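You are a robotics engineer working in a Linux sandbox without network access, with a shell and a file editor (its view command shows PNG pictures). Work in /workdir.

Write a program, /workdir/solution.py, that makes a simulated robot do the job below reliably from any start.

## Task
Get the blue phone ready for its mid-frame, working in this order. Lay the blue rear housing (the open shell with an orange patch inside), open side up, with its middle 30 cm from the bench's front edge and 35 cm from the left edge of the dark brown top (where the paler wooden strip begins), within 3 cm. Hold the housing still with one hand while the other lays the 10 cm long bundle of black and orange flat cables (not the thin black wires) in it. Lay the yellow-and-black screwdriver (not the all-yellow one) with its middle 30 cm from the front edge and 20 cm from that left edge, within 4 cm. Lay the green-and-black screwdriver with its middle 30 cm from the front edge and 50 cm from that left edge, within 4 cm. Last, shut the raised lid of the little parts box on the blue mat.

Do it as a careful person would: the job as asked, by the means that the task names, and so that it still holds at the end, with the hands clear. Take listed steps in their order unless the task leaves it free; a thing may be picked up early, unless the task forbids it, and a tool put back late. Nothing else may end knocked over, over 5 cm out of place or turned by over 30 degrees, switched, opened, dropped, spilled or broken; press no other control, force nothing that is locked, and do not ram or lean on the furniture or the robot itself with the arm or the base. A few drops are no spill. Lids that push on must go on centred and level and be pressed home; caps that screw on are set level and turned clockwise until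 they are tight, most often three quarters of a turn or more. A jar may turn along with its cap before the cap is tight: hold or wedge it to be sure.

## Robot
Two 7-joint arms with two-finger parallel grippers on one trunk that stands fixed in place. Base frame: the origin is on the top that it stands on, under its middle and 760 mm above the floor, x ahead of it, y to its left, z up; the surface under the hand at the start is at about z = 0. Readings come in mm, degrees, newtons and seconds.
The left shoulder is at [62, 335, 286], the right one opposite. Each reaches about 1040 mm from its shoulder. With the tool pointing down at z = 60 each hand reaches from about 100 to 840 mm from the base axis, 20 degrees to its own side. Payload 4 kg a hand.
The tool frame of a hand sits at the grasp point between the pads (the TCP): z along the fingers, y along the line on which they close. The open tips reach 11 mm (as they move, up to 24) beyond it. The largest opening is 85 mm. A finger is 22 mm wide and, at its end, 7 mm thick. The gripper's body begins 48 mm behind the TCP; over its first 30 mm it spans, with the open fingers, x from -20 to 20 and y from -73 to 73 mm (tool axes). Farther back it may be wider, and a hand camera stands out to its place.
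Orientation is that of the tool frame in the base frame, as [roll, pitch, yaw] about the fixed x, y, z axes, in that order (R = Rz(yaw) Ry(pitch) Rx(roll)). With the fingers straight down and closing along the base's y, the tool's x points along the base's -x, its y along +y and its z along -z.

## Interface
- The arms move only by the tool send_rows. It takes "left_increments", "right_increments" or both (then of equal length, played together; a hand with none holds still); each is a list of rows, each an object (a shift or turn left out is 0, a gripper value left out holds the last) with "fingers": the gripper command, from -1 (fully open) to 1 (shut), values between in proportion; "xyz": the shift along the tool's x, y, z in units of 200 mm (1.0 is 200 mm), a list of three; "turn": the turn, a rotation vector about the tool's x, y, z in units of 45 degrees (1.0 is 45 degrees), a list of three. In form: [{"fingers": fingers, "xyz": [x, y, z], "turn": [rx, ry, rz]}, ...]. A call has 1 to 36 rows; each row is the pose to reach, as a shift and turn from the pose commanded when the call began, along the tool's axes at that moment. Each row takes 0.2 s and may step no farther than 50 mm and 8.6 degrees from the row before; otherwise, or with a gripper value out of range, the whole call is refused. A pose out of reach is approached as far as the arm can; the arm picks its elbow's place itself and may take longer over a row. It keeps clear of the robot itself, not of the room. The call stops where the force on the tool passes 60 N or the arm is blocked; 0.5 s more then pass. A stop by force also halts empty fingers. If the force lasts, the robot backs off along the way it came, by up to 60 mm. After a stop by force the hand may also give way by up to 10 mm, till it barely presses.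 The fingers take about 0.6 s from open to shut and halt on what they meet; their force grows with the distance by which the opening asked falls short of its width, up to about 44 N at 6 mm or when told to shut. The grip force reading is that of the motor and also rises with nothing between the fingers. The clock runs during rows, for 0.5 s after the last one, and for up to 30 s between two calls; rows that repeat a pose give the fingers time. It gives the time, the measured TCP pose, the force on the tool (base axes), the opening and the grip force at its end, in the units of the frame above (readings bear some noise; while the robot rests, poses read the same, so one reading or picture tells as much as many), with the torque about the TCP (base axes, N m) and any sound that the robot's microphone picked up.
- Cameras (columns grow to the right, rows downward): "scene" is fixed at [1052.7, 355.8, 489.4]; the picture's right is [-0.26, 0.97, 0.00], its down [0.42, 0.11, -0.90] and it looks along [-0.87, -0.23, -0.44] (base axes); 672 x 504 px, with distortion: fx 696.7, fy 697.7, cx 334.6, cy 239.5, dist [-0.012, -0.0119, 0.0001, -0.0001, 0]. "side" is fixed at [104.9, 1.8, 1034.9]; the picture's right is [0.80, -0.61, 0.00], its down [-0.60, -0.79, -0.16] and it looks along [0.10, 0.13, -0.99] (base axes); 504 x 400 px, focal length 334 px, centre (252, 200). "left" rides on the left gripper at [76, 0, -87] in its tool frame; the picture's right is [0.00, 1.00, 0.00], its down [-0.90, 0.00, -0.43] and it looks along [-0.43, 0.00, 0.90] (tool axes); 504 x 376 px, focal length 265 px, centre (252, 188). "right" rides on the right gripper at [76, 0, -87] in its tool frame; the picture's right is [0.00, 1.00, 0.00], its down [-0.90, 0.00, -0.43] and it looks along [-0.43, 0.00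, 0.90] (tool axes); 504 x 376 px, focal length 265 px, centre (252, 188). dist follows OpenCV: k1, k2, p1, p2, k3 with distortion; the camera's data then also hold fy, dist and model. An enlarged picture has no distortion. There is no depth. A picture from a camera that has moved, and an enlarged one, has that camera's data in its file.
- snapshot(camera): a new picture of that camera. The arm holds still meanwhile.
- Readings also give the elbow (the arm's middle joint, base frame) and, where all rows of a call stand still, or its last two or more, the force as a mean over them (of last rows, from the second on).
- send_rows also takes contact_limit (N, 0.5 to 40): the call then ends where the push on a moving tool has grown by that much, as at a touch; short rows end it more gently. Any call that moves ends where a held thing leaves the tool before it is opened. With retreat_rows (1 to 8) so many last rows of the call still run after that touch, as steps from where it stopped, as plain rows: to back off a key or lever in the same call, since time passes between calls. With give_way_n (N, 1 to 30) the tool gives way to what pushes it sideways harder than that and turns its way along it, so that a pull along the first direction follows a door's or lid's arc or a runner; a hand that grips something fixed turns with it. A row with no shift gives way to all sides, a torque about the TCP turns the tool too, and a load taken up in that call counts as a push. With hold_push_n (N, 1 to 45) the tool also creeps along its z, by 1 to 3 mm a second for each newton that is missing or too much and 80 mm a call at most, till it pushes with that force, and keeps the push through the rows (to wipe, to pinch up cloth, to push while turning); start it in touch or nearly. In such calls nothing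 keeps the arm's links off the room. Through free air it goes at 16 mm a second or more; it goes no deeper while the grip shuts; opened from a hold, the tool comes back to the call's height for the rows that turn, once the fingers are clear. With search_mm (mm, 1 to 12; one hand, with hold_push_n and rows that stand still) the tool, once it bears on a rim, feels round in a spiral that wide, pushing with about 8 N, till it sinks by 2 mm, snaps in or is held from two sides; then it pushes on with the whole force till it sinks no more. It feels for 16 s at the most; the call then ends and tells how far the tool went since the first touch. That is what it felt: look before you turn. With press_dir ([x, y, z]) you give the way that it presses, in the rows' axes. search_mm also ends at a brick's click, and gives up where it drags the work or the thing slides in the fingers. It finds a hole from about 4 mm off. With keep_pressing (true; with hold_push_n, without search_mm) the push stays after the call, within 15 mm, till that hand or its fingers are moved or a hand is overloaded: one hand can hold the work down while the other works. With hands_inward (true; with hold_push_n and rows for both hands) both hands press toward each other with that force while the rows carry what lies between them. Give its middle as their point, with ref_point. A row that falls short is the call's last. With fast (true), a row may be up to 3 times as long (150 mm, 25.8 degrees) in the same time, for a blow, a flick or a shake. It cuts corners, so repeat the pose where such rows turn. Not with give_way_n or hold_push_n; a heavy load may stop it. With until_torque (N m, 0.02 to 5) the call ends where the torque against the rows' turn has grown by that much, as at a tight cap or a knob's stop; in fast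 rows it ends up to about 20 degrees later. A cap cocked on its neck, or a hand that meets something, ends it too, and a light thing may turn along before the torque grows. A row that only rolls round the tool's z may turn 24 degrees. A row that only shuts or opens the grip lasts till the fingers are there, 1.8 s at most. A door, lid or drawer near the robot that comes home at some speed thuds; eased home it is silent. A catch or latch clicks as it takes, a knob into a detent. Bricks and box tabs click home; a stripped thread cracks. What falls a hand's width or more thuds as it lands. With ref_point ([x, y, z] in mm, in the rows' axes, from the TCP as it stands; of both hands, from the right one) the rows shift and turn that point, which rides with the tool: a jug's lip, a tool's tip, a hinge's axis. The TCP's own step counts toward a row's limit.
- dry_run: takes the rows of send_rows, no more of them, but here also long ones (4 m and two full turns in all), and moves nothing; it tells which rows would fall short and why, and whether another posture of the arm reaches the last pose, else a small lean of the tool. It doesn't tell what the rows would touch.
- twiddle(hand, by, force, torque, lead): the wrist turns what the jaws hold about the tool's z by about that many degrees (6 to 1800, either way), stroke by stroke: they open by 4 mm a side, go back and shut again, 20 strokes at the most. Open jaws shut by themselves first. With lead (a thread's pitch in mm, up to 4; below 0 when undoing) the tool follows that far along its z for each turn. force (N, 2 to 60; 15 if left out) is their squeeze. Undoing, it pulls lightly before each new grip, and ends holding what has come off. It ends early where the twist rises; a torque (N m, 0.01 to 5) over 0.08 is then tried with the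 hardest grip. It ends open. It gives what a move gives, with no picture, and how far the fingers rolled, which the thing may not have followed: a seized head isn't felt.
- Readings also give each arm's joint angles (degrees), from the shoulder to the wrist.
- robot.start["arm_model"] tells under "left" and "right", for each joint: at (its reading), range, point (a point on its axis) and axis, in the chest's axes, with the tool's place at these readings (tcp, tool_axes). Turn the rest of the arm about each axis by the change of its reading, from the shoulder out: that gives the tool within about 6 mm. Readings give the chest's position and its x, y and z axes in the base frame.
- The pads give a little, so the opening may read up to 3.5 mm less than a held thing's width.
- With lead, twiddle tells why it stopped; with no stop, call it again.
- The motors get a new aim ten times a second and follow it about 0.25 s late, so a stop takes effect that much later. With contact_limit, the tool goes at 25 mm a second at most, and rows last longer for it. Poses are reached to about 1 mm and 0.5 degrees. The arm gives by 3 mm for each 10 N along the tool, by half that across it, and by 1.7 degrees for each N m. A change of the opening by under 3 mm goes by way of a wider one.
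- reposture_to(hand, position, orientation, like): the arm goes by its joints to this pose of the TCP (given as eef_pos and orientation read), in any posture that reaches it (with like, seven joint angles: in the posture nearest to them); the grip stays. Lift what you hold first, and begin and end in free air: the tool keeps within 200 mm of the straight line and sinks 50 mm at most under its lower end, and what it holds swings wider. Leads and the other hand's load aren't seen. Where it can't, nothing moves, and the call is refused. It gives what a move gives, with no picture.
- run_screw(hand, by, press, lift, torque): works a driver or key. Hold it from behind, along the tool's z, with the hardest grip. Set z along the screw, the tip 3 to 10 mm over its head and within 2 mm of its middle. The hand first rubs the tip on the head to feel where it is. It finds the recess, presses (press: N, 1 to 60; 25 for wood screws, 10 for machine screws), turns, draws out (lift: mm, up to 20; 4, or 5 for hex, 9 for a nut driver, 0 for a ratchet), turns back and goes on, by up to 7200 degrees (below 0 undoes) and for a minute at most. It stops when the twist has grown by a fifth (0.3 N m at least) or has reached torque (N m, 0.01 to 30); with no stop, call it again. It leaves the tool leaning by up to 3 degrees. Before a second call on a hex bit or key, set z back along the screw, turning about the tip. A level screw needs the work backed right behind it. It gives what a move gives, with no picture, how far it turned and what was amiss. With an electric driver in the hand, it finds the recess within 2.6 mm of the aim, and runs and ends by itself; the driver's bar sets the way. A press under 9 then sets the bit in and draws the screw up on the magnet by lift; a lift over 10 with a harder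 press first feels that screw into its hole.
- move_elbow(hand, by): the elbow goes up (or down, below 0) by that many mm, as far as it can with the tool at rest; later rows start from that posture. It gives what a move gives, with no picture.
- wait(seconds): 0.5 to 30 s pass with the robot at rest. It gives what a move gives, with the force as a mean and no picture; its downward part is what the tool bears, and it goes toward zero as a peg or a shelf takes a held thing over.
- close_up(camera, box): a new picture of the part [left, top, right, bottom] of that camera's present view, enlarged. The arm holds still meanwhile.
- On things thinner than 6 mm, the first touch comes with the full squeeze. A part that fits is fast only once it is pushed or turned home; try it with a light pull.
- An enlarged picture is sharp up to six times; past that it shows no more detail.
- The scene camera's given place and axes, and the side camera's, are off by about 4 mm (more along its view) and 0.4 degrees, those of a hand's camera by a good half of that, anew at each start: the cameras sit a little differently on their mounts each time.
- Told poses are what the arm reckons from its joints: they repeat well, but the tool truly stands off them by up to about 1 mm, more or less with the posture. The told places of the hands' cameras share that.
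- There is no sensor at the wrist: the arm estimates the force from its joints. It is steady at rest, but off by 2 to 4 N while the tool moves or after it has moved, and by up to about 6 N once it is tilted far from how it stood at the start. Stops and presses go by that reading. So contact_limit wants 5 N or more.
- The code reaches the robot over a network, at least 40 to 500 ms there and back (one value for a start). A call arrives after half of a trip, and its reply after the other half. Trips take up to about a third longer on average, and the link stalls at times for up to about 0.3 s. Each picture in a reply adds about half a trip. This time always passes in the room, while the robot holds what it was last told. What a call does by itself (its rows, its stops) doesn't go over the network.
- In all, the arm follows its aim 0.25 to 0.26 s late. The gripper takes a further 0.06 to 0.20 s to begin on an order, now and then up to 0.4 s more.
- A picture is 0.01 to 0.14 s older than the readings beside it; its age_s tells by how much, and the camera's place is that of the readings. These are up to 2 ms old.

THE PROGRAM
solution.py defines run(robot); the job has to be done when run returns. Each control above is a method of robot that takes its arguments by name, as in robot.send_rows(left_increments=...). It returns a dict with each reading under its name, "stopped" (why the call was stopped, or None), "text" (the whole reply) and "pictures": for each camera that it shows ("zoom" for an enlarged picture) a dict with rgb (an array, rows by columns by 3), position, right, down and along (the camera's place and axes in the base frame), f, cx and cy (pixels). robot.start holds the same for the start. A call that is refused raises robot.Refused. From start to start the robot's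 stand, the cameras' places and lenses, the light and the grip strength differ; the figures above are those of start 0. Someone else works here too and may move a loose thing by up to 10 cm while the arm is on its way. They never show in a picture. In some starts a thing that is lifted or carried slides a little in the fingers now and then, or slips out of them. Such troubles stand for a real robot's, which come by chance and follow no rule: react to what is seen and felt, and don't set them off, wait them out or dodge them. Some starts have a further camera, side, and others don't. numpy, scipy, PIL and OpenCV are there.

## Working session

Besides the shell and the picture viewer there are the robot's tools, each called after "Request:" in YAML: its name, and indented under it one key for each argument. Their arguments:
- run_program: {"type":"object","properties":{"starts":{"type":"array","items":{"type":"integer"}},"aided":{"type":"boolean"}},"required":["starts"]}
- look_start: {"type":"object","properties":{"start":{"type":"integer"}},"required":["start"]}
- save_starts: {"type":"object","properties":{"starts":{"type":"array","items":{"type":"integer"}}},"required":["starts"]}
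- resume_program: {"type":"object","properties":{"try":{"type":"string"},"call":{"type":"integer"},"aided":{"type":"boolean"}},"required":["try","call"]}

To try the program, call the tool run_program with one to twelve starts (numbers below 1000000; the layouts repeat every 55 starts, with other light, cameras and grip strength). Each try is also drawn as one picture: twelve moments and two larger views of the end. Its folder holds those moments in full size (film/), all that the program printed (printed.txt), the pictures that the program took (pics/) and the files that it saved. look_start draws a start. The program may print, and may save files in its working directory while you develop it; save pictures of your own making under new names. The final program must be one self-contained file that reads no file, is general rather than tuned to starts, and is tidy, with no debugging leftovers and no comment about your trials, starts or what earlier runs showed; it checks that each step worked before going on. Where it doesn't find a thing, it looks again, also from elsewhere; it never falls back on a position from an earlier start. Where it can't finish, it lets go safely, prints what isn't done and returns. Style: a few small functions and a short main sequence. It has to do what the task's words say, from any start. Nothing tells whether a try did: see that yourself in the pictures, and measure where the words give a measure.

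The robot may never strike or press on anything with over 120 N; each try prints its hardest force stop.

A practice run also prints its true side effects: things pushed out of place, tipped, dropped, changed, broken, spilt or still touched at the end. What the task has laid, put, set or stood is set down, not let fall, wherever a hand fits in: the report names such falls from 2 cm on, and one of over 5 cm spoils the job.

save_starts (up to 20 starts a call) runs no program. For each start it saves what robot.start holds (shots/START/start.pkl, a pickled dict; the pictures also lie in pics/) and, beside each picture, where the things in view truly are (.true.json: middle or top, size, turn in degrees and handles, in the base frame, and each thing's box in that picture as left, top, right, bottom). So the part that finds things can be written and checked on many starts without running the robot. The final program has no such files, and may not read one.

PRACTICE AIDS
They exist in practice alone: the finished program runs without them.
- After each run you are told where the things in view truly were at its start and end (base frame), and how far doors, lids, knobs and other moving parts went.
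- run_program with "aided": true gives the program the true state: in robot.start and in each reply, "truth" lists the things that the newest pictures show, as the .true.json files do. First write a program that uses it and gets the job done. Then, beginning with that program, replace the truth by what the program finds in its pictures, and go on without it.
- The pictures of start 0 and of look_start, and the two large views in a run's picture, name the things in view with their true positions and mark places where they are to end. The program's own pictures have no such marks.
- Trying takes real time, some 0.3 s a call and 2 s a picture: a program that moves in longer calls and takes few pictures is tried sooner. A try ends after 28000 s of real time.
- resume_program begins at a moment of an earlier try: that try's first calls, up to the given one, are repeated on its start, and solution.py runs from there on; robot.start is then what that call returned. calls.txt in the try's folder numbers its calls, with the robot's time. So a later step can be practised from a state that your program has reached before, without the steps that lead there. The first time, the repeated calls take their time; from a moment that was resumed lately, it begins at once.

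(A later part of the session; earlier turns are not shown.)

```bash
cd /workdir; cat dev/p1_head.py dev/p2_see.py dev/p2_things.py
```

```text
"""Gets the blue phone ready for its mid-frame, with two arms and their hand cameras.

Lengths are in mm and angles in degrees, in the robot's base frame. A thing's pose is (x, y, z, yaw).
A hand's heading is the direction in which its camera stands out from the fingers; its lean is the
horizontal vector that tells which way, and by how many degrees, the wrist leans from upright.
"""
from dataclasses import dataclass
from itertools import product
from operator import itemgetter

import cv2
import numpy as np
from scipy.spatial.transform import Rotation

UP = np.array([0.0, 0.0, 1.0])
UPRIGHT = np.zeros(3)


class Upset(Exception):
    """A step did not go as meant and has to be begun again."""


def wrap(angle):
    return (angle + 180.0) % 360.0 - 180.0


def unit(angle):
    return np.array([np.cos(np.radians(angle)), np.sin(np.radians(angle)), 0.0])


def bearing(vector):
    return np.degrees(np.arctan2(vector[1], vector[0]))


def flat(vector):
    return np.array([vector[0], vector[1], 0.0])


def distance(a, b):
    return np.hypot(a[0] - b[0], a[1] - b[1])


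# ---------------------------------------------------------------- pictures

def ramp(value, zero, one):
    return np.clip((value - zero) / (one - zero), 0, 1)


def colour_maps(rgb):
    """How well each pixel of a white-balanced picture fits each colour, from 0 to 1."""
    hue, sat, val = cv2.split(cv2.cvtColor(rgb, cv2.COLOR_RGB2HSV))
    chroma = sat * val

    def tint(low, high, least):
        return ramp(hue, low - 3, low + 3) * ramp(hue, high + 3, high - 3) * ramp(chroma, 0.7 * least, 1.3 * least)

    maps = {"mat": tint(182, 211, 0.14) * ramp(sat, 0.3, 0.5), "navy": tint(211, 240, 0.06) * ramp(sat, 0.1, 0.2),
            "wood": tint(5, 40, 0.045), "tan": tint(20, 66, 0.1) * ramp(val, 0.4, 0.55),
            "orange": tint(15, 42, 0.18), "yellow": tint(43, 70, 0.2), "green": tint(95, 165, 0.14)}
    maps["black"] = ramp(val, 0.8, 0.5) * ramp(chroma, 0.16, 0.08) * (1 - maps["wood"])
    maps["handle"] = np.minimum(1, maps["black"] + maps["yellow"] + maps["green"])
    maps["flex"] = np.minimum(1, maps["black"] + maps["orange"] + maps["green"])
    maps["bare"] = maps["mat"] + maps["wood"]
    return {name: cv2.GaussianBlur(layer, (0, 0), 0.8) for name, layer in maps.items()}


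def sample(picture, points, layer):
    """The layer's values where rows of points show in the picture, and whether they are in sight."""
    rays = (points - picture["position"]) @ np.transpose([picture["right"], picture["down"], picture["along"]])
    scale = picture["f"] / np.maximum(rays[..., 2], 1)
    col = np.float32(picture["cx"] - 0.5 + scale * rays[..., 0])
    row = np.float32(picture["cy"] - 0.5 + scale * rays[..., 1])
    return [cv2.remap(image, col, row, cv2.INTER_LINEAR) for image in (layer, picture["clear"])]


def patch(colour, weight, along, across, slope=0.0):
    """A rectangle on a thing that has the colour or, with a negative weight, lacks it."""
    x, y = np.meshgrid(*(np.linspace(a, b, int(np.clip(abs(b - a) / 3 + 1, 2, 12))) for a, b in (along, across)))
    return colour, weight, np.stack([x, y, slope * x], -1).reshape(-1, 3)


def both_sides(colour, weight, along, across, slope=0.0):
    return [patch(colour, weight, along, side * np.array(across), slope) for side in (1, -1)]


def place_points(poses, points):
    """Where points of a thing lie for each of its poses."""
    x, y, z, yaw = np.atleast_2d(poses).T[..., None]
    cos, sin = np.cos(np.radians(yaw)), np.sin(np.radians(yaw))
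    along, across, up = np.transpose(points)
    return np.stack([x + cos * along - sin * across, y + sin * along + cos * across, z + up], -1)


def fit(picture, pattern, poses):
    """How well the picture shows the pattern at each pose, from 0 to 1; no patch can make up for another."""
    logs = []
    for colour, weight, points in pattern:
        value, seen = sample(picture, place_points(poses, points), picture["colours"][colour])
        share = (seen * value + (1 - seen) * 0.25).mean(1)
        logs.append(np.log(0.03 + 0.97 * share if weight > 0 else 1 - 0.8 * share))
    return np.exp(np.average(logs, 0, [abs(weight) for _, weight, _ in pattern]))


def refine(picture, pattern, pose):
    moves = np.array(list(product((0, -1, 1), (0, -1, 1), (0,), (0, -1, 1))))
    for step in (4, 4, 3, 2, 2, 1, 1, 0.5, 0.5):
        scores = fit(picture, pattern, pose + step * moves)
        pose = pose + step * moves[scores.argmax()]
    return scores.max(), pose


def match(picture, thing):
    """Tries the thing's pattern at every yaw wherever its first colour shows; returns the best fit and its pose."""
    colour, _, points = thing.pattern[0]
    key = points.mean(0, keepdims=True)
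    x, y = np.mgrid[-400:400:4, -400:400:4] + picture["position"][:2, None, None]
    spots = np.stack([x, y, np.full_like(x, thing.level + key[0, 2])], -1)
    spots = spots[np.multiply(*sample(picture, spots, picture["colours"][colour])) > 0.5]
    spots = spots[::1 + len(spots) * len(thing.yaws) // 30000]
    if len(spots) == 0:
        return 0.0, None
    poses = np.concatenate([np.c_[spots - place_points([0, 0, 0, yaw], key)[0], np.full(len(spots), yaw)]
                            for yaw in thing.yaws])
    scores, found = fit(picture, thing.pattern, poses), []
    for _ in range(5):
        pose = poses[scores.argmax()]
        found.append(refine(picture, thing.pattern, pose))
        scores[distance(poses.T, pose) + np.abs(wrap(poses[:, 3] - pose[3])) < 30] = 0
    return max(found, key=itemgetter(0))


def find_edge(picture, layer, centre, normals, half_length):
    """The line within 130 mm of centre across which the layer rises most: the rise, a point on it and its normal."""
    offsets, reach = np.arange(-180, 181)[:, None, None], np.arange(-50, 51)
    kernel = np.sign(reach) * (52 - np.abs(reach))
    found = []
    for normal in normals:
        line = centre + np.arange(-half_length, half_length, 2)[:, None] * unit(normal + 90)
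        value, seen = sample(picture, line + offsets * unit(normal), layer)
        profile = (value * seen).sum(1) / (seen.sum(1) + 1e-6)
        in_sight = np.correlate(seen.mean(1) < 0.3, np.ones(len(reach))) == 0
        rises = in_sight * np.correlate(profile, kernel) / kernel.clip(0).sum()
        found.append((rises.max(), centre + (rises.argmax() - 130) * unit(normal), normal))
    return max(found, key=itemgetter(0))


# ---------------------------------------------------------------- the things

@dataclass(eq=False)
class Thing:
    name: str
    pattern: list                   # its look from above, with x along its length
    level: float                    # the height at which that pattern lies
    sure: float                     # a fit that nothing else on a bench reaches
    yaws: range = range(0, 360, 10)
    opening: float = 85.0           # of the fingers, to take it
    width: tuple = ()               # the least and most that they read when they hold it
    grips: tuple = ()               # the places along it where they can take it, the best first
    side: float = 0.0               # how far to its left those places lie
    gap: float = 1.0                # the room to leave under the fingertips
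    pose: np.ndarray = None         # where it was last seen or let go
    misses: int = 0                 # grips on it that have failed in a row


def housing():
    pattern = [patch("tan", 1.5, (30, 54), (-5, 22)), patch("tan", 0.5, (15, 28), (-1, 24)),
               *both_sides("navy", 2, (-62, 62), (30, 36.5)), *both_sides("navy", -2, (-62, 62), (38.5, 44)),
               patch("navy", 1, (-75, -66), (-24, 24)), patch("navy", -1, (-86, -78), (-24, 24)),
               patch("navy", 1, (60, 75), (-24, 24)), patch("navy", -1, (78, 86), (-24, 24))]
    return Thing("housing", pattern, level=10, sure=0.68, width=(70, 79), grips=(-32, -16, 0, 16, 32))


def cables():
    pattern = [patch("green", 2, (6.5, 12.5), (-4, 15)),
               patch("green", -1, (-12, 0), (-4, 15)), patch("green", -1, (19, 31), (2, 15)),
               patch("orange", 1, (-31, -21), (-8, -1)), patch("orange", 1, (-20, -5), (-3, 2)),
               patch("black", 1, (-32, 2), (7, 16)), patch("black", 1, (17, 35), (2, 15)),
               patch("flex", 0.5, (32, 42), (-10, -4)), patch("flex", 0.5, (-48, -36), (-11, 2)),
               patch("flex", -1, (-35, 20), (20, 25)), patch("flex", -1, (-13, 3), (-15, -7))]
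    return Thing("cable bundle", pattern, level=12, sure=0.74, opening=44, width=(12, 36), grips=(0, 8, -8), side=7)


def screwdriver(colour, back):
    """back is how far the handle's black cap ends behind the middle."""
    cap, neck, sleeve, nose, shaft = np.array([(2, 15), (17, 31), (35, 64), (68, 96), (103, 120)]) - back
    pattern = [patch(colour, 3, sleeve, (-6.5, 6.5)), *both_sides(colour, -1, sleeve, (9.5, 12.5)),
               patch("black", 2, cap, (-6, 6)), patch("black", 1, neck, (-3, 3)),
               patch("handle", 1, nose, (-4, 4)), *both_sides("handle", -1, (cap[0], nose[1]), (9, 12)),
               patch("handle", -1, (-back - 10, -back - 3), (-5, 5)), patch(colour, -1, shaft, (-3, 3))]
    return Thing(colour + "-and-black screwdriver", pattern, level=10, sure=0.83,
                 opening=38, width=(13, 20), grips=(-14, -22, -6), gap=2.5)


def raised_lid():
    """Its pose is the middle of its hinge; it slopes up and away from the box."""
    pattern = [patch("mat", 2, (4, 39), (-19, 19), 0.78), *both_sides("mat", 0.5, (16, 39), (17, 21), 0.78),
               *both_sides("mat", -1, (18, 44), (25, 31), 0.78), *both_sides("mat", -0.5, (44, 50), (12, 22), 0.78),
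               patch("mat", -2, (-44, -5), (-17, 17)), *both_sides("mat", 0.25, (-44, -5), (21, 23))]
    return Thing("raised lid", pattern, level=12, sure=0.9, yaws=range(-20, 21, 10))


SHUT_LID = [patch("mat", 1, (-44, -5), (-17, 17)), patch("mat", -1, (18, 39), (-19, 19), 0.78)]
CABLE_ENDS = [(-52, -8, 0), (-35, 17, 0), (40, 18, 0), (50, -18, 0)]
```

```bash
cd /workdir; cat dev/p3_hand.py dev/p4_job.py dev/p9_log.py dev/build.sh
```

```text
# ---------------------------------------------------------------- the hands

WRIST = 310.0                   # from the grasp point back to the wrist
REACH = (270.0, 705.0)          # comfortable distances from shoulder to wrist
BERTH = 122.0                   # kept between the gripper's axis and the robot's posts
TRAVEL = 110.0                  # an empty hand at this height clears all that lies on the mat


def attitude(heading, lean):
    tilt = Rotation.from_rotvec(np.cross(UP, lean), degrees=True)
    return tilt * Rotation.from_euler("xz", [180, heading], degrees=True)


def backward(lean):
    """The direction from the fingertips to the wrist."""
    cos, sin, _ = unit(np.linalg.norm(lean))
    return sin * unit(bearing(lean)) + cos * UP


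def tip_reach(opening):
    """How far the fingertips stand out beyond the grasp point."""
    return 24.0 - 13.0 * (np.clip(opening, 0, 85) / 85.0) ** 2.6


class Hand:
    def __init__(self, robot, side):
        self.robot, self.side = robot, side
        shoulders = {arm: np.add(robot.start["arm_model"][arm]["point"][1], robot.start["chest position"])
                     for arm in ("left", "right")}
        self.shoulder, self.posts = shoulders[side], [*shoulders.values(), np.zeros(3)]
        self.fingers, self.load = -1.0, None
        self.gains, self.camera_error = np.ones(3), 0.0
        self.read(robot.start)

    def read(self, reply):
        self.pos = np.array(reply[self.side + "_eef_pos"], float)
        self.rot = Rotation.from_euler("xyz", reply[self.side + "_orientation"], degrees=True)
        self.opening = reply[self.side + "_gripper_width"]
        back = -self.rot.apply(UP)
        self.lean = unit(bearing(back)) * np.degrees(np.arccos(min(1.0, back[2])))
        heading = bearing((attitude(0, UPRIGHT) * attitude(0, self.lean).inv() * self.rot).apply([1, 0, 0]))
        roll = reply[self.side + "_joint angles"][6] * (-1 if self.side == "left" else 1)
        unwound = bearing(self.wrist(self.pos, self.lean)) + roll
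        self.heading = unwound + wrap(heading - unwound)

    def wrist(self, pos, lean):
        """The wrist's place as seen from the shoulder."""
        return pos + WRIST * backward(lean) - self.shoulder

    def eased(self, pos, lean):
        """The lean nearest to the given one that keeps the wrist within reach and the gripper off the posts."""
        outward = unit(bearing(self.wrist(pos, lean)))
        for _ in range(80):
            reach, body = np.linalg.norm(self.wrist(pos, lean)), pos + 100 * backward(lean)
            urges = [unit(bearing(body - post)) for post in self.posts if distance(body, post) < BERTH]
            if not REACH[0] <= reach <= REACH[1]:
                urges.append(outward * np.sign(REACH[0] - reach))
            if not urges:
                break
            lean = lean + 0.5 * sum(urges)
        return lean

    def strain(self, pos, heading, lean):
        """How awkward a pose is for the arm."""
        eased = self.eased(pos, lean)
        roll = abs(wrap(heading - bearing(self.wrist(pos, eased))))
        camera = pos + attitude(heading, eased).apply([90, 0, -90])
        crowding = sum(max(0, BERTH - distance(camera, post)) for post in self.posts)
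        return 4 * np.linalg.norm(eased - lean) + np.linalg.norm(lean) + crowding + max(0, roll - 130) + 0.02 * roll

    def follow(self, poses, **options):
        """Goes through (position, rotation) pairs; tells whether a touch ended the way."""
        for first in range(0, len(poses), 30):
            back = self.rot.inv()
            rows = [{"fingers": self.fingers,
                     "xyz": (back.apply(pos - self.pos) / 200).tolist(),
                     "turn": ((back * rot).as_rotvec(degrees=True) / 45).tolist()}
                    for pos, rot in poses[first:first + 30]]
            try:
                reply = self.robot.send_rows(**{self.side + "_increments": rows}, **options)
            except self.robot.Refused as refusal:
                raise Upset(refusal) from None
            self.read(reply)
            if reply["stopped"] and "as much as was asked" in reply["stopped"]:
                return True
            if reply["stopped"]:
                raise Upset(reply["stopped"])
        return False

    def move(self, pos, heading, lean=UPRIGHT):
        """Goes straight through free air, rolling the way round that the last joint allows."""
        pos = np.array(pos, float)
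        ahead = bearing(self.wrist(pos, self.eased(pos, lean)))
        start, end = np.r_[self.pos, self.lean, self.heading], np.r_[pos, lean, ahead + wrap(heading - ahead)]
        way = np.linspace(start, end, 40)
        way[1:, 3:6] = [self.eased(state[:3], state[3:6]) for state in way[1:]]
        steps = np.diff(way, axis=0)
        turns = np.linalg.norm(steps[:, 3:6], axis=1) + np.abs(steps[:, 6])
        rows = np.r_[0, np.cumsum(np.maximum(np.linalg.norm(steps[:, :3], axis=1) / 30, turns / 5))]
        marks = np.append(np.linspace(0, rows[-1], int(rows[-1]) + 2)[1:], rows[-1])
        states = np.transpose([np.interp(marks, rows, column) for column in way.T])
        poses = [(state[:3], attitude(state[6], state[3:6])) for state in states]
        self.follow(poses)
        if np.linalg.norm(self.pos - pos) > 6 or (self.rot.inv() * poses[-1][1]).magnitude() > 0.07:
            raise Upset(f"the {self.side} hand can't reach {pos.round()}")

    def slide(self, pos, step=20.0, **options):
        """Goes straight to pos without turning."""
        count = int(np.linalg.norm(pos - self.pos) / step) + 1
        return self.follow([(at, self.rot) for at in np.linspace(self.pos, pos, count + 1)[1:]], **options)

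    def rise(self, height):
        if self.pos[2] < height - 3:
            self.slide(flat(self.pos) + height * UP)

    def tip_height(self):
        cos, sin, _ = unit(np.linalg.norm(self.lean))
        return self.pos[2] - tip_reach(self.opening) * cos - 11 * sin

    def touch_down(self, place):
        """Sinks over place until the fingers or their load bear on something; a high touch has to be felt twice."""
        for _ in range(3):
            start = self.tip_height()
            heights = np.r_[np.arange(start, 20, -4), np.arange(min(start, 20), -12, -1.5)]
            poses = [(flat(place) + (self.pos[2] - start + height) * UP, self.rot) for height in heights]
            if not self.follow(poses, contact_limit=6):
                raise Upset(f"the {self.side} hand felt nothing under it")
            if self.tip_height() < 12 or self.tip_height() > start - 2:
                break

    def jaws(self, opening):
        fingers = float(np.clip(1 - opening / 42.5, -1, 1))
        if fingers != self.fingers or abs(opening - self.opening) > 3:
            self.fingers = fingers
            self.follow([(self.pos, self.rot)] * 4)

    def park(self):
        self.rise(TRAVEL)
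        home = [380, 530, 300] if self.side == "left" else [300, -170, 300]
        if np.linalg.norm(self.pos - home) > 5:
            self.move(home, 30)

    def look(self):
        """A white-balanced picture with its colour maps and the part of it that the fingers leave clear."""
        picture = dict(self.robot.snapshot(camera=self.side)["pictures"][self.side])
        picture["rgb"] = np.float32(np.minimum(picture["rgb"] * self.gains / 255, 1))
        picture["position"] = picture["position"] - self.rot.apply([0, self.camera_error, 0])
        row, col = np.indices(picture["rgb"].shape[:2])
        between = np.abs(col - picture["cx"]) < picture["f"] * (self.opening / 2 - 1) / 125
        picture["clear"] = np.float32((row < 205) | (between & (row < 340)))
        picture["colours"] = colour_maps(picture["rgb"])
        return picture

    def view(self, pos, heading=0.0, lean=UPRIGHT):
        self.rise(TRAVEL)
        self.move(pos, heading, lean)
        self.jaws(85)
        return self.look()

    def calibrate(self):
        """Takes the camera's white from the shut fingers' grey pads, and its sideways error from their seam."""
        self.jaws(0)
        picture = self.look()
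        strip, off = picture["rgb"][226:250].mean(0), np.abs(np.arange(-20, 21))
        pads, seam, sides = (off >= 4) & (off <= 9), off <= 1, (off >= 15) & (off <= 18)
        kernel = 2 * pads / pads.sum() - seam / seam.sum() - sides / sides.sum()
        first = int(picture["cx"]) - 20
        col = first + np.correlate(strip.mean(1), kernel, "same")[first:first + 41].argmax()
        grey = strip[col - 20:col + 21][pads].mean(0)
        self.gains, self.camera_error = grey.max() / grey, (col + 0.5 - picture["cx"]) * 115 / picture["f"]


# ---------------------------------------------------------------- finding

VIEWS = [(x, y, 230) for y in (190, -10, 330) for x in (420, 520, 610, 330, 250, 190)]
DOUBT = 0.1                     # a fit may be this much poorer where the thing is expected, or fits nowhere better
GROOVE = 5.0                    # between the brown top and the paler strip


def find_bench(left, right):
    """Finds the top's front and left edges; returns the place at given distances from the two."""
    for shift in (0, 40, -30):
        picture = right.view([150 + shift, -140, 330], 0, 25 * unit(0))
        red, green, _ = np.log(cv2.split(picture["rgb"] + 0.03))
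        redder, front, inward = find_edge(picture, red - green, np.array([-120, -150, 0]), np.arange(-8, 8.1, 0.5), 80)
        near_left = front + 350 * unit(inward) + (440 - front[1]) * unit(inward + 90)
        picture = left.view([300 + shift, 470, 270], 10, 10 * unit(10))
        paler, strip, _ = find_edge(picture, picture["colours"]["wood"] * picture["rgb"][..., 1], near_left, [inward + 90], 55)
        if redder > 0.04 and paler > 0.05:
            return lambda depth, across: strip + (depth - 350) * unit(inward) - (across + GROOVE) * unit(inward + 90)
    raise Upset("can't see the edges of the bench")


def spot(picture, thing):
    """Tells whether the picture shows the thing, and notes where."""
    score, pose = match(picture, thing)
    seen = score > thing.sure or (score > thing.sure - DOUBT and distance(pose, thing.pose) < 25)
    if seen:
        thing.pose = pose
    return seen


def find(hand, thing):
    """Looks for the thing where it last was, then all over the bench."""
    last = [] if thing.pose is None else [flat(thing.pose) + [dx, 0, 170] for dx in (20, 70)]
    found = []
    for place in last + VIEWS:
        if np.linalg.norm(hand.eased(np.array(place), UPRIGHT)) < 28:
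            found.append(match(hand.view(place), thing))
            if found[-1][0] > thing.sure:
                break
    score, pose = max(found, key=itemgetter(0))
    if score < thing.sure - DOUBT:
        raise Upset(f"can't see the {thing.name}")
    thing.pose = pose


# ---------------------------------------------------------------- picking and laying

def grip_point(thing, along):
    return flat(place_points(thing.pose, [(along, thing.side, 0)])[0, 0])


def best_way(hand, thing, along):
    """The strain, heading and pitch of the hand's easiest way to take the thing."""
    pos, yaw = grip_point(thing, along) + 25 * UP, thing.pose[3]
    return min((hand.strain(pos, heading, pitch * unit(heading)), heading, pitch)
               for heading, pitch in product((yaw, yaw + 180), (0, 8, -8, 16, -16, 24, -24)))


def choose_grip(picture, hand, thing):
    """The place along the thing with the barest room for the fingers; after a miss, the next best."""
    def cost(along):
        across = thing.opening / 2 + np.array([-3, 9])
        prints = [patch("bare", 1, (along - 12, along + 12), thing.side + side * across) for side in (1, -1)]
        return 0.03 * thing.grips.index(along) + best_way(hand, thing, along)[0] / 200 - fit(picture, prints, thing.pose)[0]

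    return sorted(thing.grips, key=cost)[thing.misses % len(thing.grips)]


def line_up(hand, thing):
    """Brings the open fingers just over the thing, looking again until it stays put."""
    along, height = thing.grips[0], TRAVEL
    for _ in range(8):
        _, heading, pitch = best_way(hand, thing, along)
        hand.rise(height)
        hand.move(grip_point(thing, along) + height * UP, heading, pitch * unit(heading))
        hand.jaws(85 if height == TRAVEL else thing.opening)
        picture, before = hand.look(), thing.pose
        if not spot(picture, thing):
            find(hand, thing)
            height = TRAVEL
            continue
        shift, turn = distance(thing.pose, before), abs(wrap(thing.pose[3] - before[3]))
        if height < TRAVEL and shift < 6 and turn < 5:
            return grip_point(thing, along), pitch
        if max(shift, turn) > 25:
            height = TRAVEL
        elif height == TRAVEL:
            along, height = choose_grip(picture, hand, thing), tip_reach(thing.opening) + 38
    raise Upset(f"can't line up with the {thing.name}")


def check_grip(hand):
    if not hand.load.width[0] <= hand.opening <= hand.load.width[1]:
        raise Upset(f"the fingers don't hold the {hand.load.name}")


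def close_on(hand, thing, place):
    """Feels for what the thing lies on, shuts the fingers just above that and checks their width."""
    thing.misses += 1
    hand.touch_down(place)
    growth = (tip_reach(np.mean(thing.width)) - tip_reach(hand.opening)) * backward(hand.lean)[2]
    hand.slide(place + (hand.pos[2] + growth + thing.gap) * UP)
    hand.load = thing
    hand.jaws(0)
    check_grip(hand)


def pick(hand, thing):
    """Lifts the thing; returns the grasp point as seen from its middle, along and across the hand, and the pitch."""
    place, pitch = line_up(hand, thing)
    close_on(hand, thing, place)
    hand.slide(hand.pos + 36 * UP, step=10)
    check_grip(hand)
    thing.misses = 0
    offset = place - flat(thing.pose)
    return offset @ unit(hand.heading), offset @ unit(hand.heading + 90), pitch


def release(hand):
    thing = hand.load
    thing.pose = np.append(hand.pos, thing.pose[3])
    hand.jaws(max(thing.opening, hand.opening + 4))
    hand.load = None
    hand.rise(TRAVEL)


def put(hand, goal, heading, grip):
    """Carries the load low to goal, sets it down and lets go."""
    along, across, pitch = grip
    place, thing = goal + along * unit(heading) + across * unit(heading + 90), hand.load
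    hand.move(place + hand.pos[2] * UP, heading, pitch * unit(heading))
    check_grip(hand)
    hand.touch_down(place)
    release(hand)
    thing.pose[:2] = goal[:2]


def fetch(hand, other, thing, free_place):
    """Finds and lifts the thing; where the hand can't get at it well, the other hand first brings it to a free place."""
    other.park()
    find(hand, thing)
    strain, others = (min(best_way(arm, thing, along)[0] for along in thing.grips) for arm in (hand, other))
    if strain > max(40, others):
        hand.park()
        put(other, free_place, 0.0, pick(other, thing))
        other.park()
        find(hand, thing)
    return pick(hand, thing)


def let_go(hand):
    """Sets down whatever the hand still holds, where it is, and draws back."""
    for _ in range(3):
        try:
            hand.read(hand.robot.wait(seconds=1))
            if hand.load is not None:
                if hand.opening > 5:
                    hand.touch_down(hand.pos)
                release(hand)
            hand.park()
            return
        except Upset as trouble:
            print("While drawing back:", trouble)


# ---------------------------------------------------------------- the job

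HOUSING_YAW = -15.0             # leaves room for both hands at the housing


def hold(right, shell):
    """Grips the housing by its far end, leaning well away from it; returns the direction of that end."""
    right.move(flat(shell.pose) + 200 * unit(HOUSING_YAW) + [0, -100, 200], HOUSING_YAW + 160, 30 * unit(HOUSING_YAW))
    right.jaws(85)
    for height in (90, 45):
        before, axis = shell.pose, unit(HOUSING_YAW + skew(shell))
        right.move(flat(before) + 70 * axis + height * UP, bearing(-axis), 45 * axis)
        if not spot(right.look(), shell) or distance(shell.pose, before) > 12:
            raise Upset("the housing is not where it was")
    close_on(right, shell, flat(shell.pose) + 70 * axis)
    shell.misses = 0
    return axis


def lay_inside(left, right, bundle, shell, free_place):
    """The left hand brings the bundle round from the left and lays it in the housing while the right holds that."""
    grip = fetch(left, right, bundle, free_place)
    height = left.pos[2] * UP
    left.move(flat(shell.pose) + 230 * unit(HOUSING_YAW + 55) + height, HOUSING_YAW + 250, grip[2] * unit(HOUSING_YAW + 250))
    axis = hold(right, shell)
    middle, aside = flat(shell.pose) - 8 * axis, np.cross(UP, axis)
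    left.move(middle + 100 * aside + height, bearing(-axis) + 20)
    put(left, middle, bearing(-axis), grip)
    left.move(middle + 100 * aside + 200 * UP, bearing(-axis) + 40)
    left.park()
    centre = shell.pose
    release(right)
    shell.pose = centre


def pusher(hinge, angle):
    """Where the shut, upright fingers stand when they have pushed the lid to this angle."""
    cos, sin, _ = unit(angle)
    out, up = (-57 * cos, 57 * sin - 12) if angle > 90 else (-45 * cos, 45 * sin + 2 * cos)
    return hinge[:3] + (out + 11 + 2 * sin) * unit(hinge[3]) + (up + tip_reach(0)) * UP


def shut(left, right, lid):
    """Pushes the lid over from behind with shut fingers, presses it home and checks by touch and sight."""
    right.park()
    if lid.pose is None:
        find(left, lid)
    above = flat(lid.pose) + 140 * UP
    spot(left.view(above), lid)
    behind = pusher(lid.pose, 142) + 16 * unit(lid.pose[3])
    left.jaws(0)
    left.move(behind + 50 * UP, lid.pose[3])
    arc = [(pusher(lid.pose, angle), left.rot) for angle in range(142, 8, -4)]
    if left.slide(behind, contact_limit=8) or left.follow(arc, contact_limit=12):
        raise Upset("something is in the lid's way")
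    left.touch_down(left.pos)
    left.follow([(left.pos, left.rot)] * 10, hold_push_n=16)
    if left.tip_height() > lid.level + 4 or fit(left.view(above), SHUT_LID, lid.pose)[0] < 0.8:
        raise Upset("the lid is not shut")
    left.park()


def skew(shell):
    """How far the housing's length is turned from the way it is meant to lie."""
    return wrap(2 * (shell.pose[3] - HOUSING_YAW)) / 2


def lies_inside(bundle, shell):
    ends = place_points(bundle.pose, CABLE_ENDS)[0] - shell.pose[:3]
    return np.abs(ends @ unit(shell.pose[3])).max() < 76 and np.abs(ends @ unit(shell.pose[3] + 90)).max() < 36


@dataclass(eq=False)
class Step:
    words: str
    act: callable
    thing: Thing = None             # what to look at afterwards,
    holds: callable = None          # and whether it then lies right
    done: bool = False
    tries: int = 0


def plan(left, right, place):
    shell, bundle, lid = housing(), cables(), raised_lid()
    yellow, green = screwdriver("yellow", 61), screwdriver("green", 67)
    free_place = place(325, 500)

    def laying(thing, goal, heading, within, also=lambda: True):
        return Step(f"lay the {thing.name}", lambda: put(right, goal, heading, fetch(right, left, thing, free_place)),
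                    thing, lambda: distance(thing.pose, goal) < within and also())

    return [laying(shell, place(300, 350), HOUSING_YAW, 18, lambda: abs(skew(shell)) < 20),
            Step("lay the cable bundle in the housing", lambda: lay_inside(left, right, bundle, shell, free_place),
                 bundle, lambda: lies_inside(bundle, shell)),
            laying(yellow, place(305, 205), -15.0, 22),
            laying(green, place(300, 500), 15.0, 25),
            Step("shut the lid", lambda: shut(left, right, lid))]


def review(right, steps, middle):
    """Looks at all that has been laid, from elsewhere too if need be, and reopens the steps that don't hold."""
    unseen = laid = [step for step in steps if step.done and step.thing]
    for offset in ([30, 0, 200], [60, -70, 160], [60, 70, 160]):
        if unseen:
            picture = right.view(middle + offset)
            unseen = [step for step in unseen if not spot(picture, step.thing)]
    for step in laid:
        step.done = step not in unseen and step.holds()


def work(left, right, steps, middle):
    """Always takes up the first step that isn't done, until none is left or one has failed too often."""
    for _ in range(30):
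        try:
            review(right, steps, middle)
            step = next((step for step in steps if not step.done), None)
            if step is None or step.tries == 6:
                return
            step.tries += 1
            step.act()
            step.done = True
        except Upset as trouble:
            print("Trouble:", trouble)
            let_go(left)
            let_go(right)


def run(robot):
    left, right = Hand(robot, "left"), Hand(robot, "right")
    try:
        for hand in (left, right):
            hand.rise(270)
            hand.park()
            hand.calibrate()
        place = find_bench(left, right)
    except Upset as trouble:
        print("Nothing is done:", trouble)
        return
    steps = plan(left, right, place)
    work(left, right, steps, place(300, 350))
    let_go(left)
    let_go(right)
    undone = [step.words for step in steps if not step.done]
    print("Not done: " + "; ".join(undone) if undone else "The job is done.")


# ---- development logging
import builtins, pickle
_log = []


def print(*a):
    _log.append(" ".join(str(x) for x in a))
    if not isinstance(a[0], int) and not str(a[0]).startswith("   "):
        builtins.print(*a)


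class Logged:
    def __init__(self):
        self.truth = self.truth0 = None
        self.n = 0
        self.known = {}

    def bind(self, robot):
        self.robot, self.start, self.Refused = robot, robot.start, robot.Refused
        self.truth = self.truth0 = robot.start.get("truth")
        self.shots = []
        return self

    def note(self, out):
        if "truth" in out and out["pictures"]:
            self.truth = out["truth"]
            for t in self.truth:
                if t["name"] in ("blue rear housing", "flex cable bundle", "yellow precision screwdriver", "green precision screwdriver", "left mat lid"):
                    now = (t["centre"], t.get("yaw", t.get("now")), t.get("tilt"))
                    old = self.known.get(t["name"])
                    if old is None or np.abs(np.subtract(now[0], old[0])).max() > 1.5 or abs(now[1] - old[1]) > 0.4 + (t.get("now") is None):
                        print("      truth", t["name"], *now)
                        self.known[t["name"]] = now

    def __getattr__(self, name):
        def call(**kw):
            self.n += 1
            out = getattr(self.robot, name)(**kw)
            if name in ("snapshot", "close_up"):
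                side = kw["camera"]
                print(self.n, name, side)
                keep = {k: v for k, v in out.items() if k != "text"}
                keep["pictures"] = {c: dict(p, rgb=cv2.imencode(".png", p["rgb"])[1]) for c, p in out["pictures"].items()}
                keep["call"], keep["camera"], keep["state"] = self.n, side, getattr(self, "state", None)
                self.shots.append(keep)
            else:
                self.state = {k: v for k, v in out.items() if k not in ("text", "pictures", "truth")}
                side = kw.get("hand") or ("left" if "left_increments" in kw else "right")
                extra = [l[:150] for l in out["text"].split("\n") if not l.startswith(("left_", "right_", "chest", "clock")) and "joints allow" not in l]
                extra = ["touch" if "as much as was asked" in e else e for e in extra]
                print(self.n, f"{out['clock']:.0f}s", side[0].upper(), out[side + "_eef_pos"], np.round(out[side + "_orientation"]).astype(int).tolist(), "F", np.round(out[side + "_force"]).astype(int).tolist(),
                      "w", out[side + "_gripper_width"], "q", np.round(out[side + "_joint angles"]).astype(int).tolist(), *extra)
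            self.note(out)
            return out
        return call


LOG = Logged()
_match = match
TRUE = {"housing": "blue rear housing", "cable bundle": "flex cable bundle", "yellow-and-black screwdriver": "yellow precision screwdriver",
        "green-and-black screwdriver": "green precision screwdriver", "raised lid": "left mat lid"}


def match(picture, thing):
    score, pose = _match(picture, thing)
    t = [t for t in LOG.truth or [] if t["name"] == TRUE[thing.name]]
    err = ""
    if t and pose is not None:
        t = t[0]
        q = np.array([t["pivot"][0], t["centre"][1], 12, 0] if "pivot" in t else t["centre"] + [t["yaw"]], float)
        d = (pose - q)[:3]
        err = f"err {d @ unit(q[3]):.1f} {d @ unit(q[3] + 90):.1f} {wrap(pose[3] - q[3]):.1f}"
    print("      match", thing.name[:7], f"{score:.2f}", "LOW" * int(score < thing.sure), None if pose is None else pose[[0, 1, 3]].round(), err)
    return score, pose
_run = run


def run(robot):
    try:
        _run(LOG.bind(robot))
    finally:
        open("log.txt", "w").write("\n".join(_log) + "\n")
        pickle.dump({"shots": LOG.shots, "truth0": LOG.truth0}, open("shots.pkl", "wb"))
cd /workdir
cat dev/p1_head.py dev/p2_see.py dev/p2_things.py dev/p3_hand.py dev/p4_job.py > dev/final.py
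if [ "$1" = log ]; then cat dev/final.py dev/p9_log.py > solution.py; else cp dev/final.py solution.py; fi
python3 -m py_compile solution.py && wc -l solution.py
```

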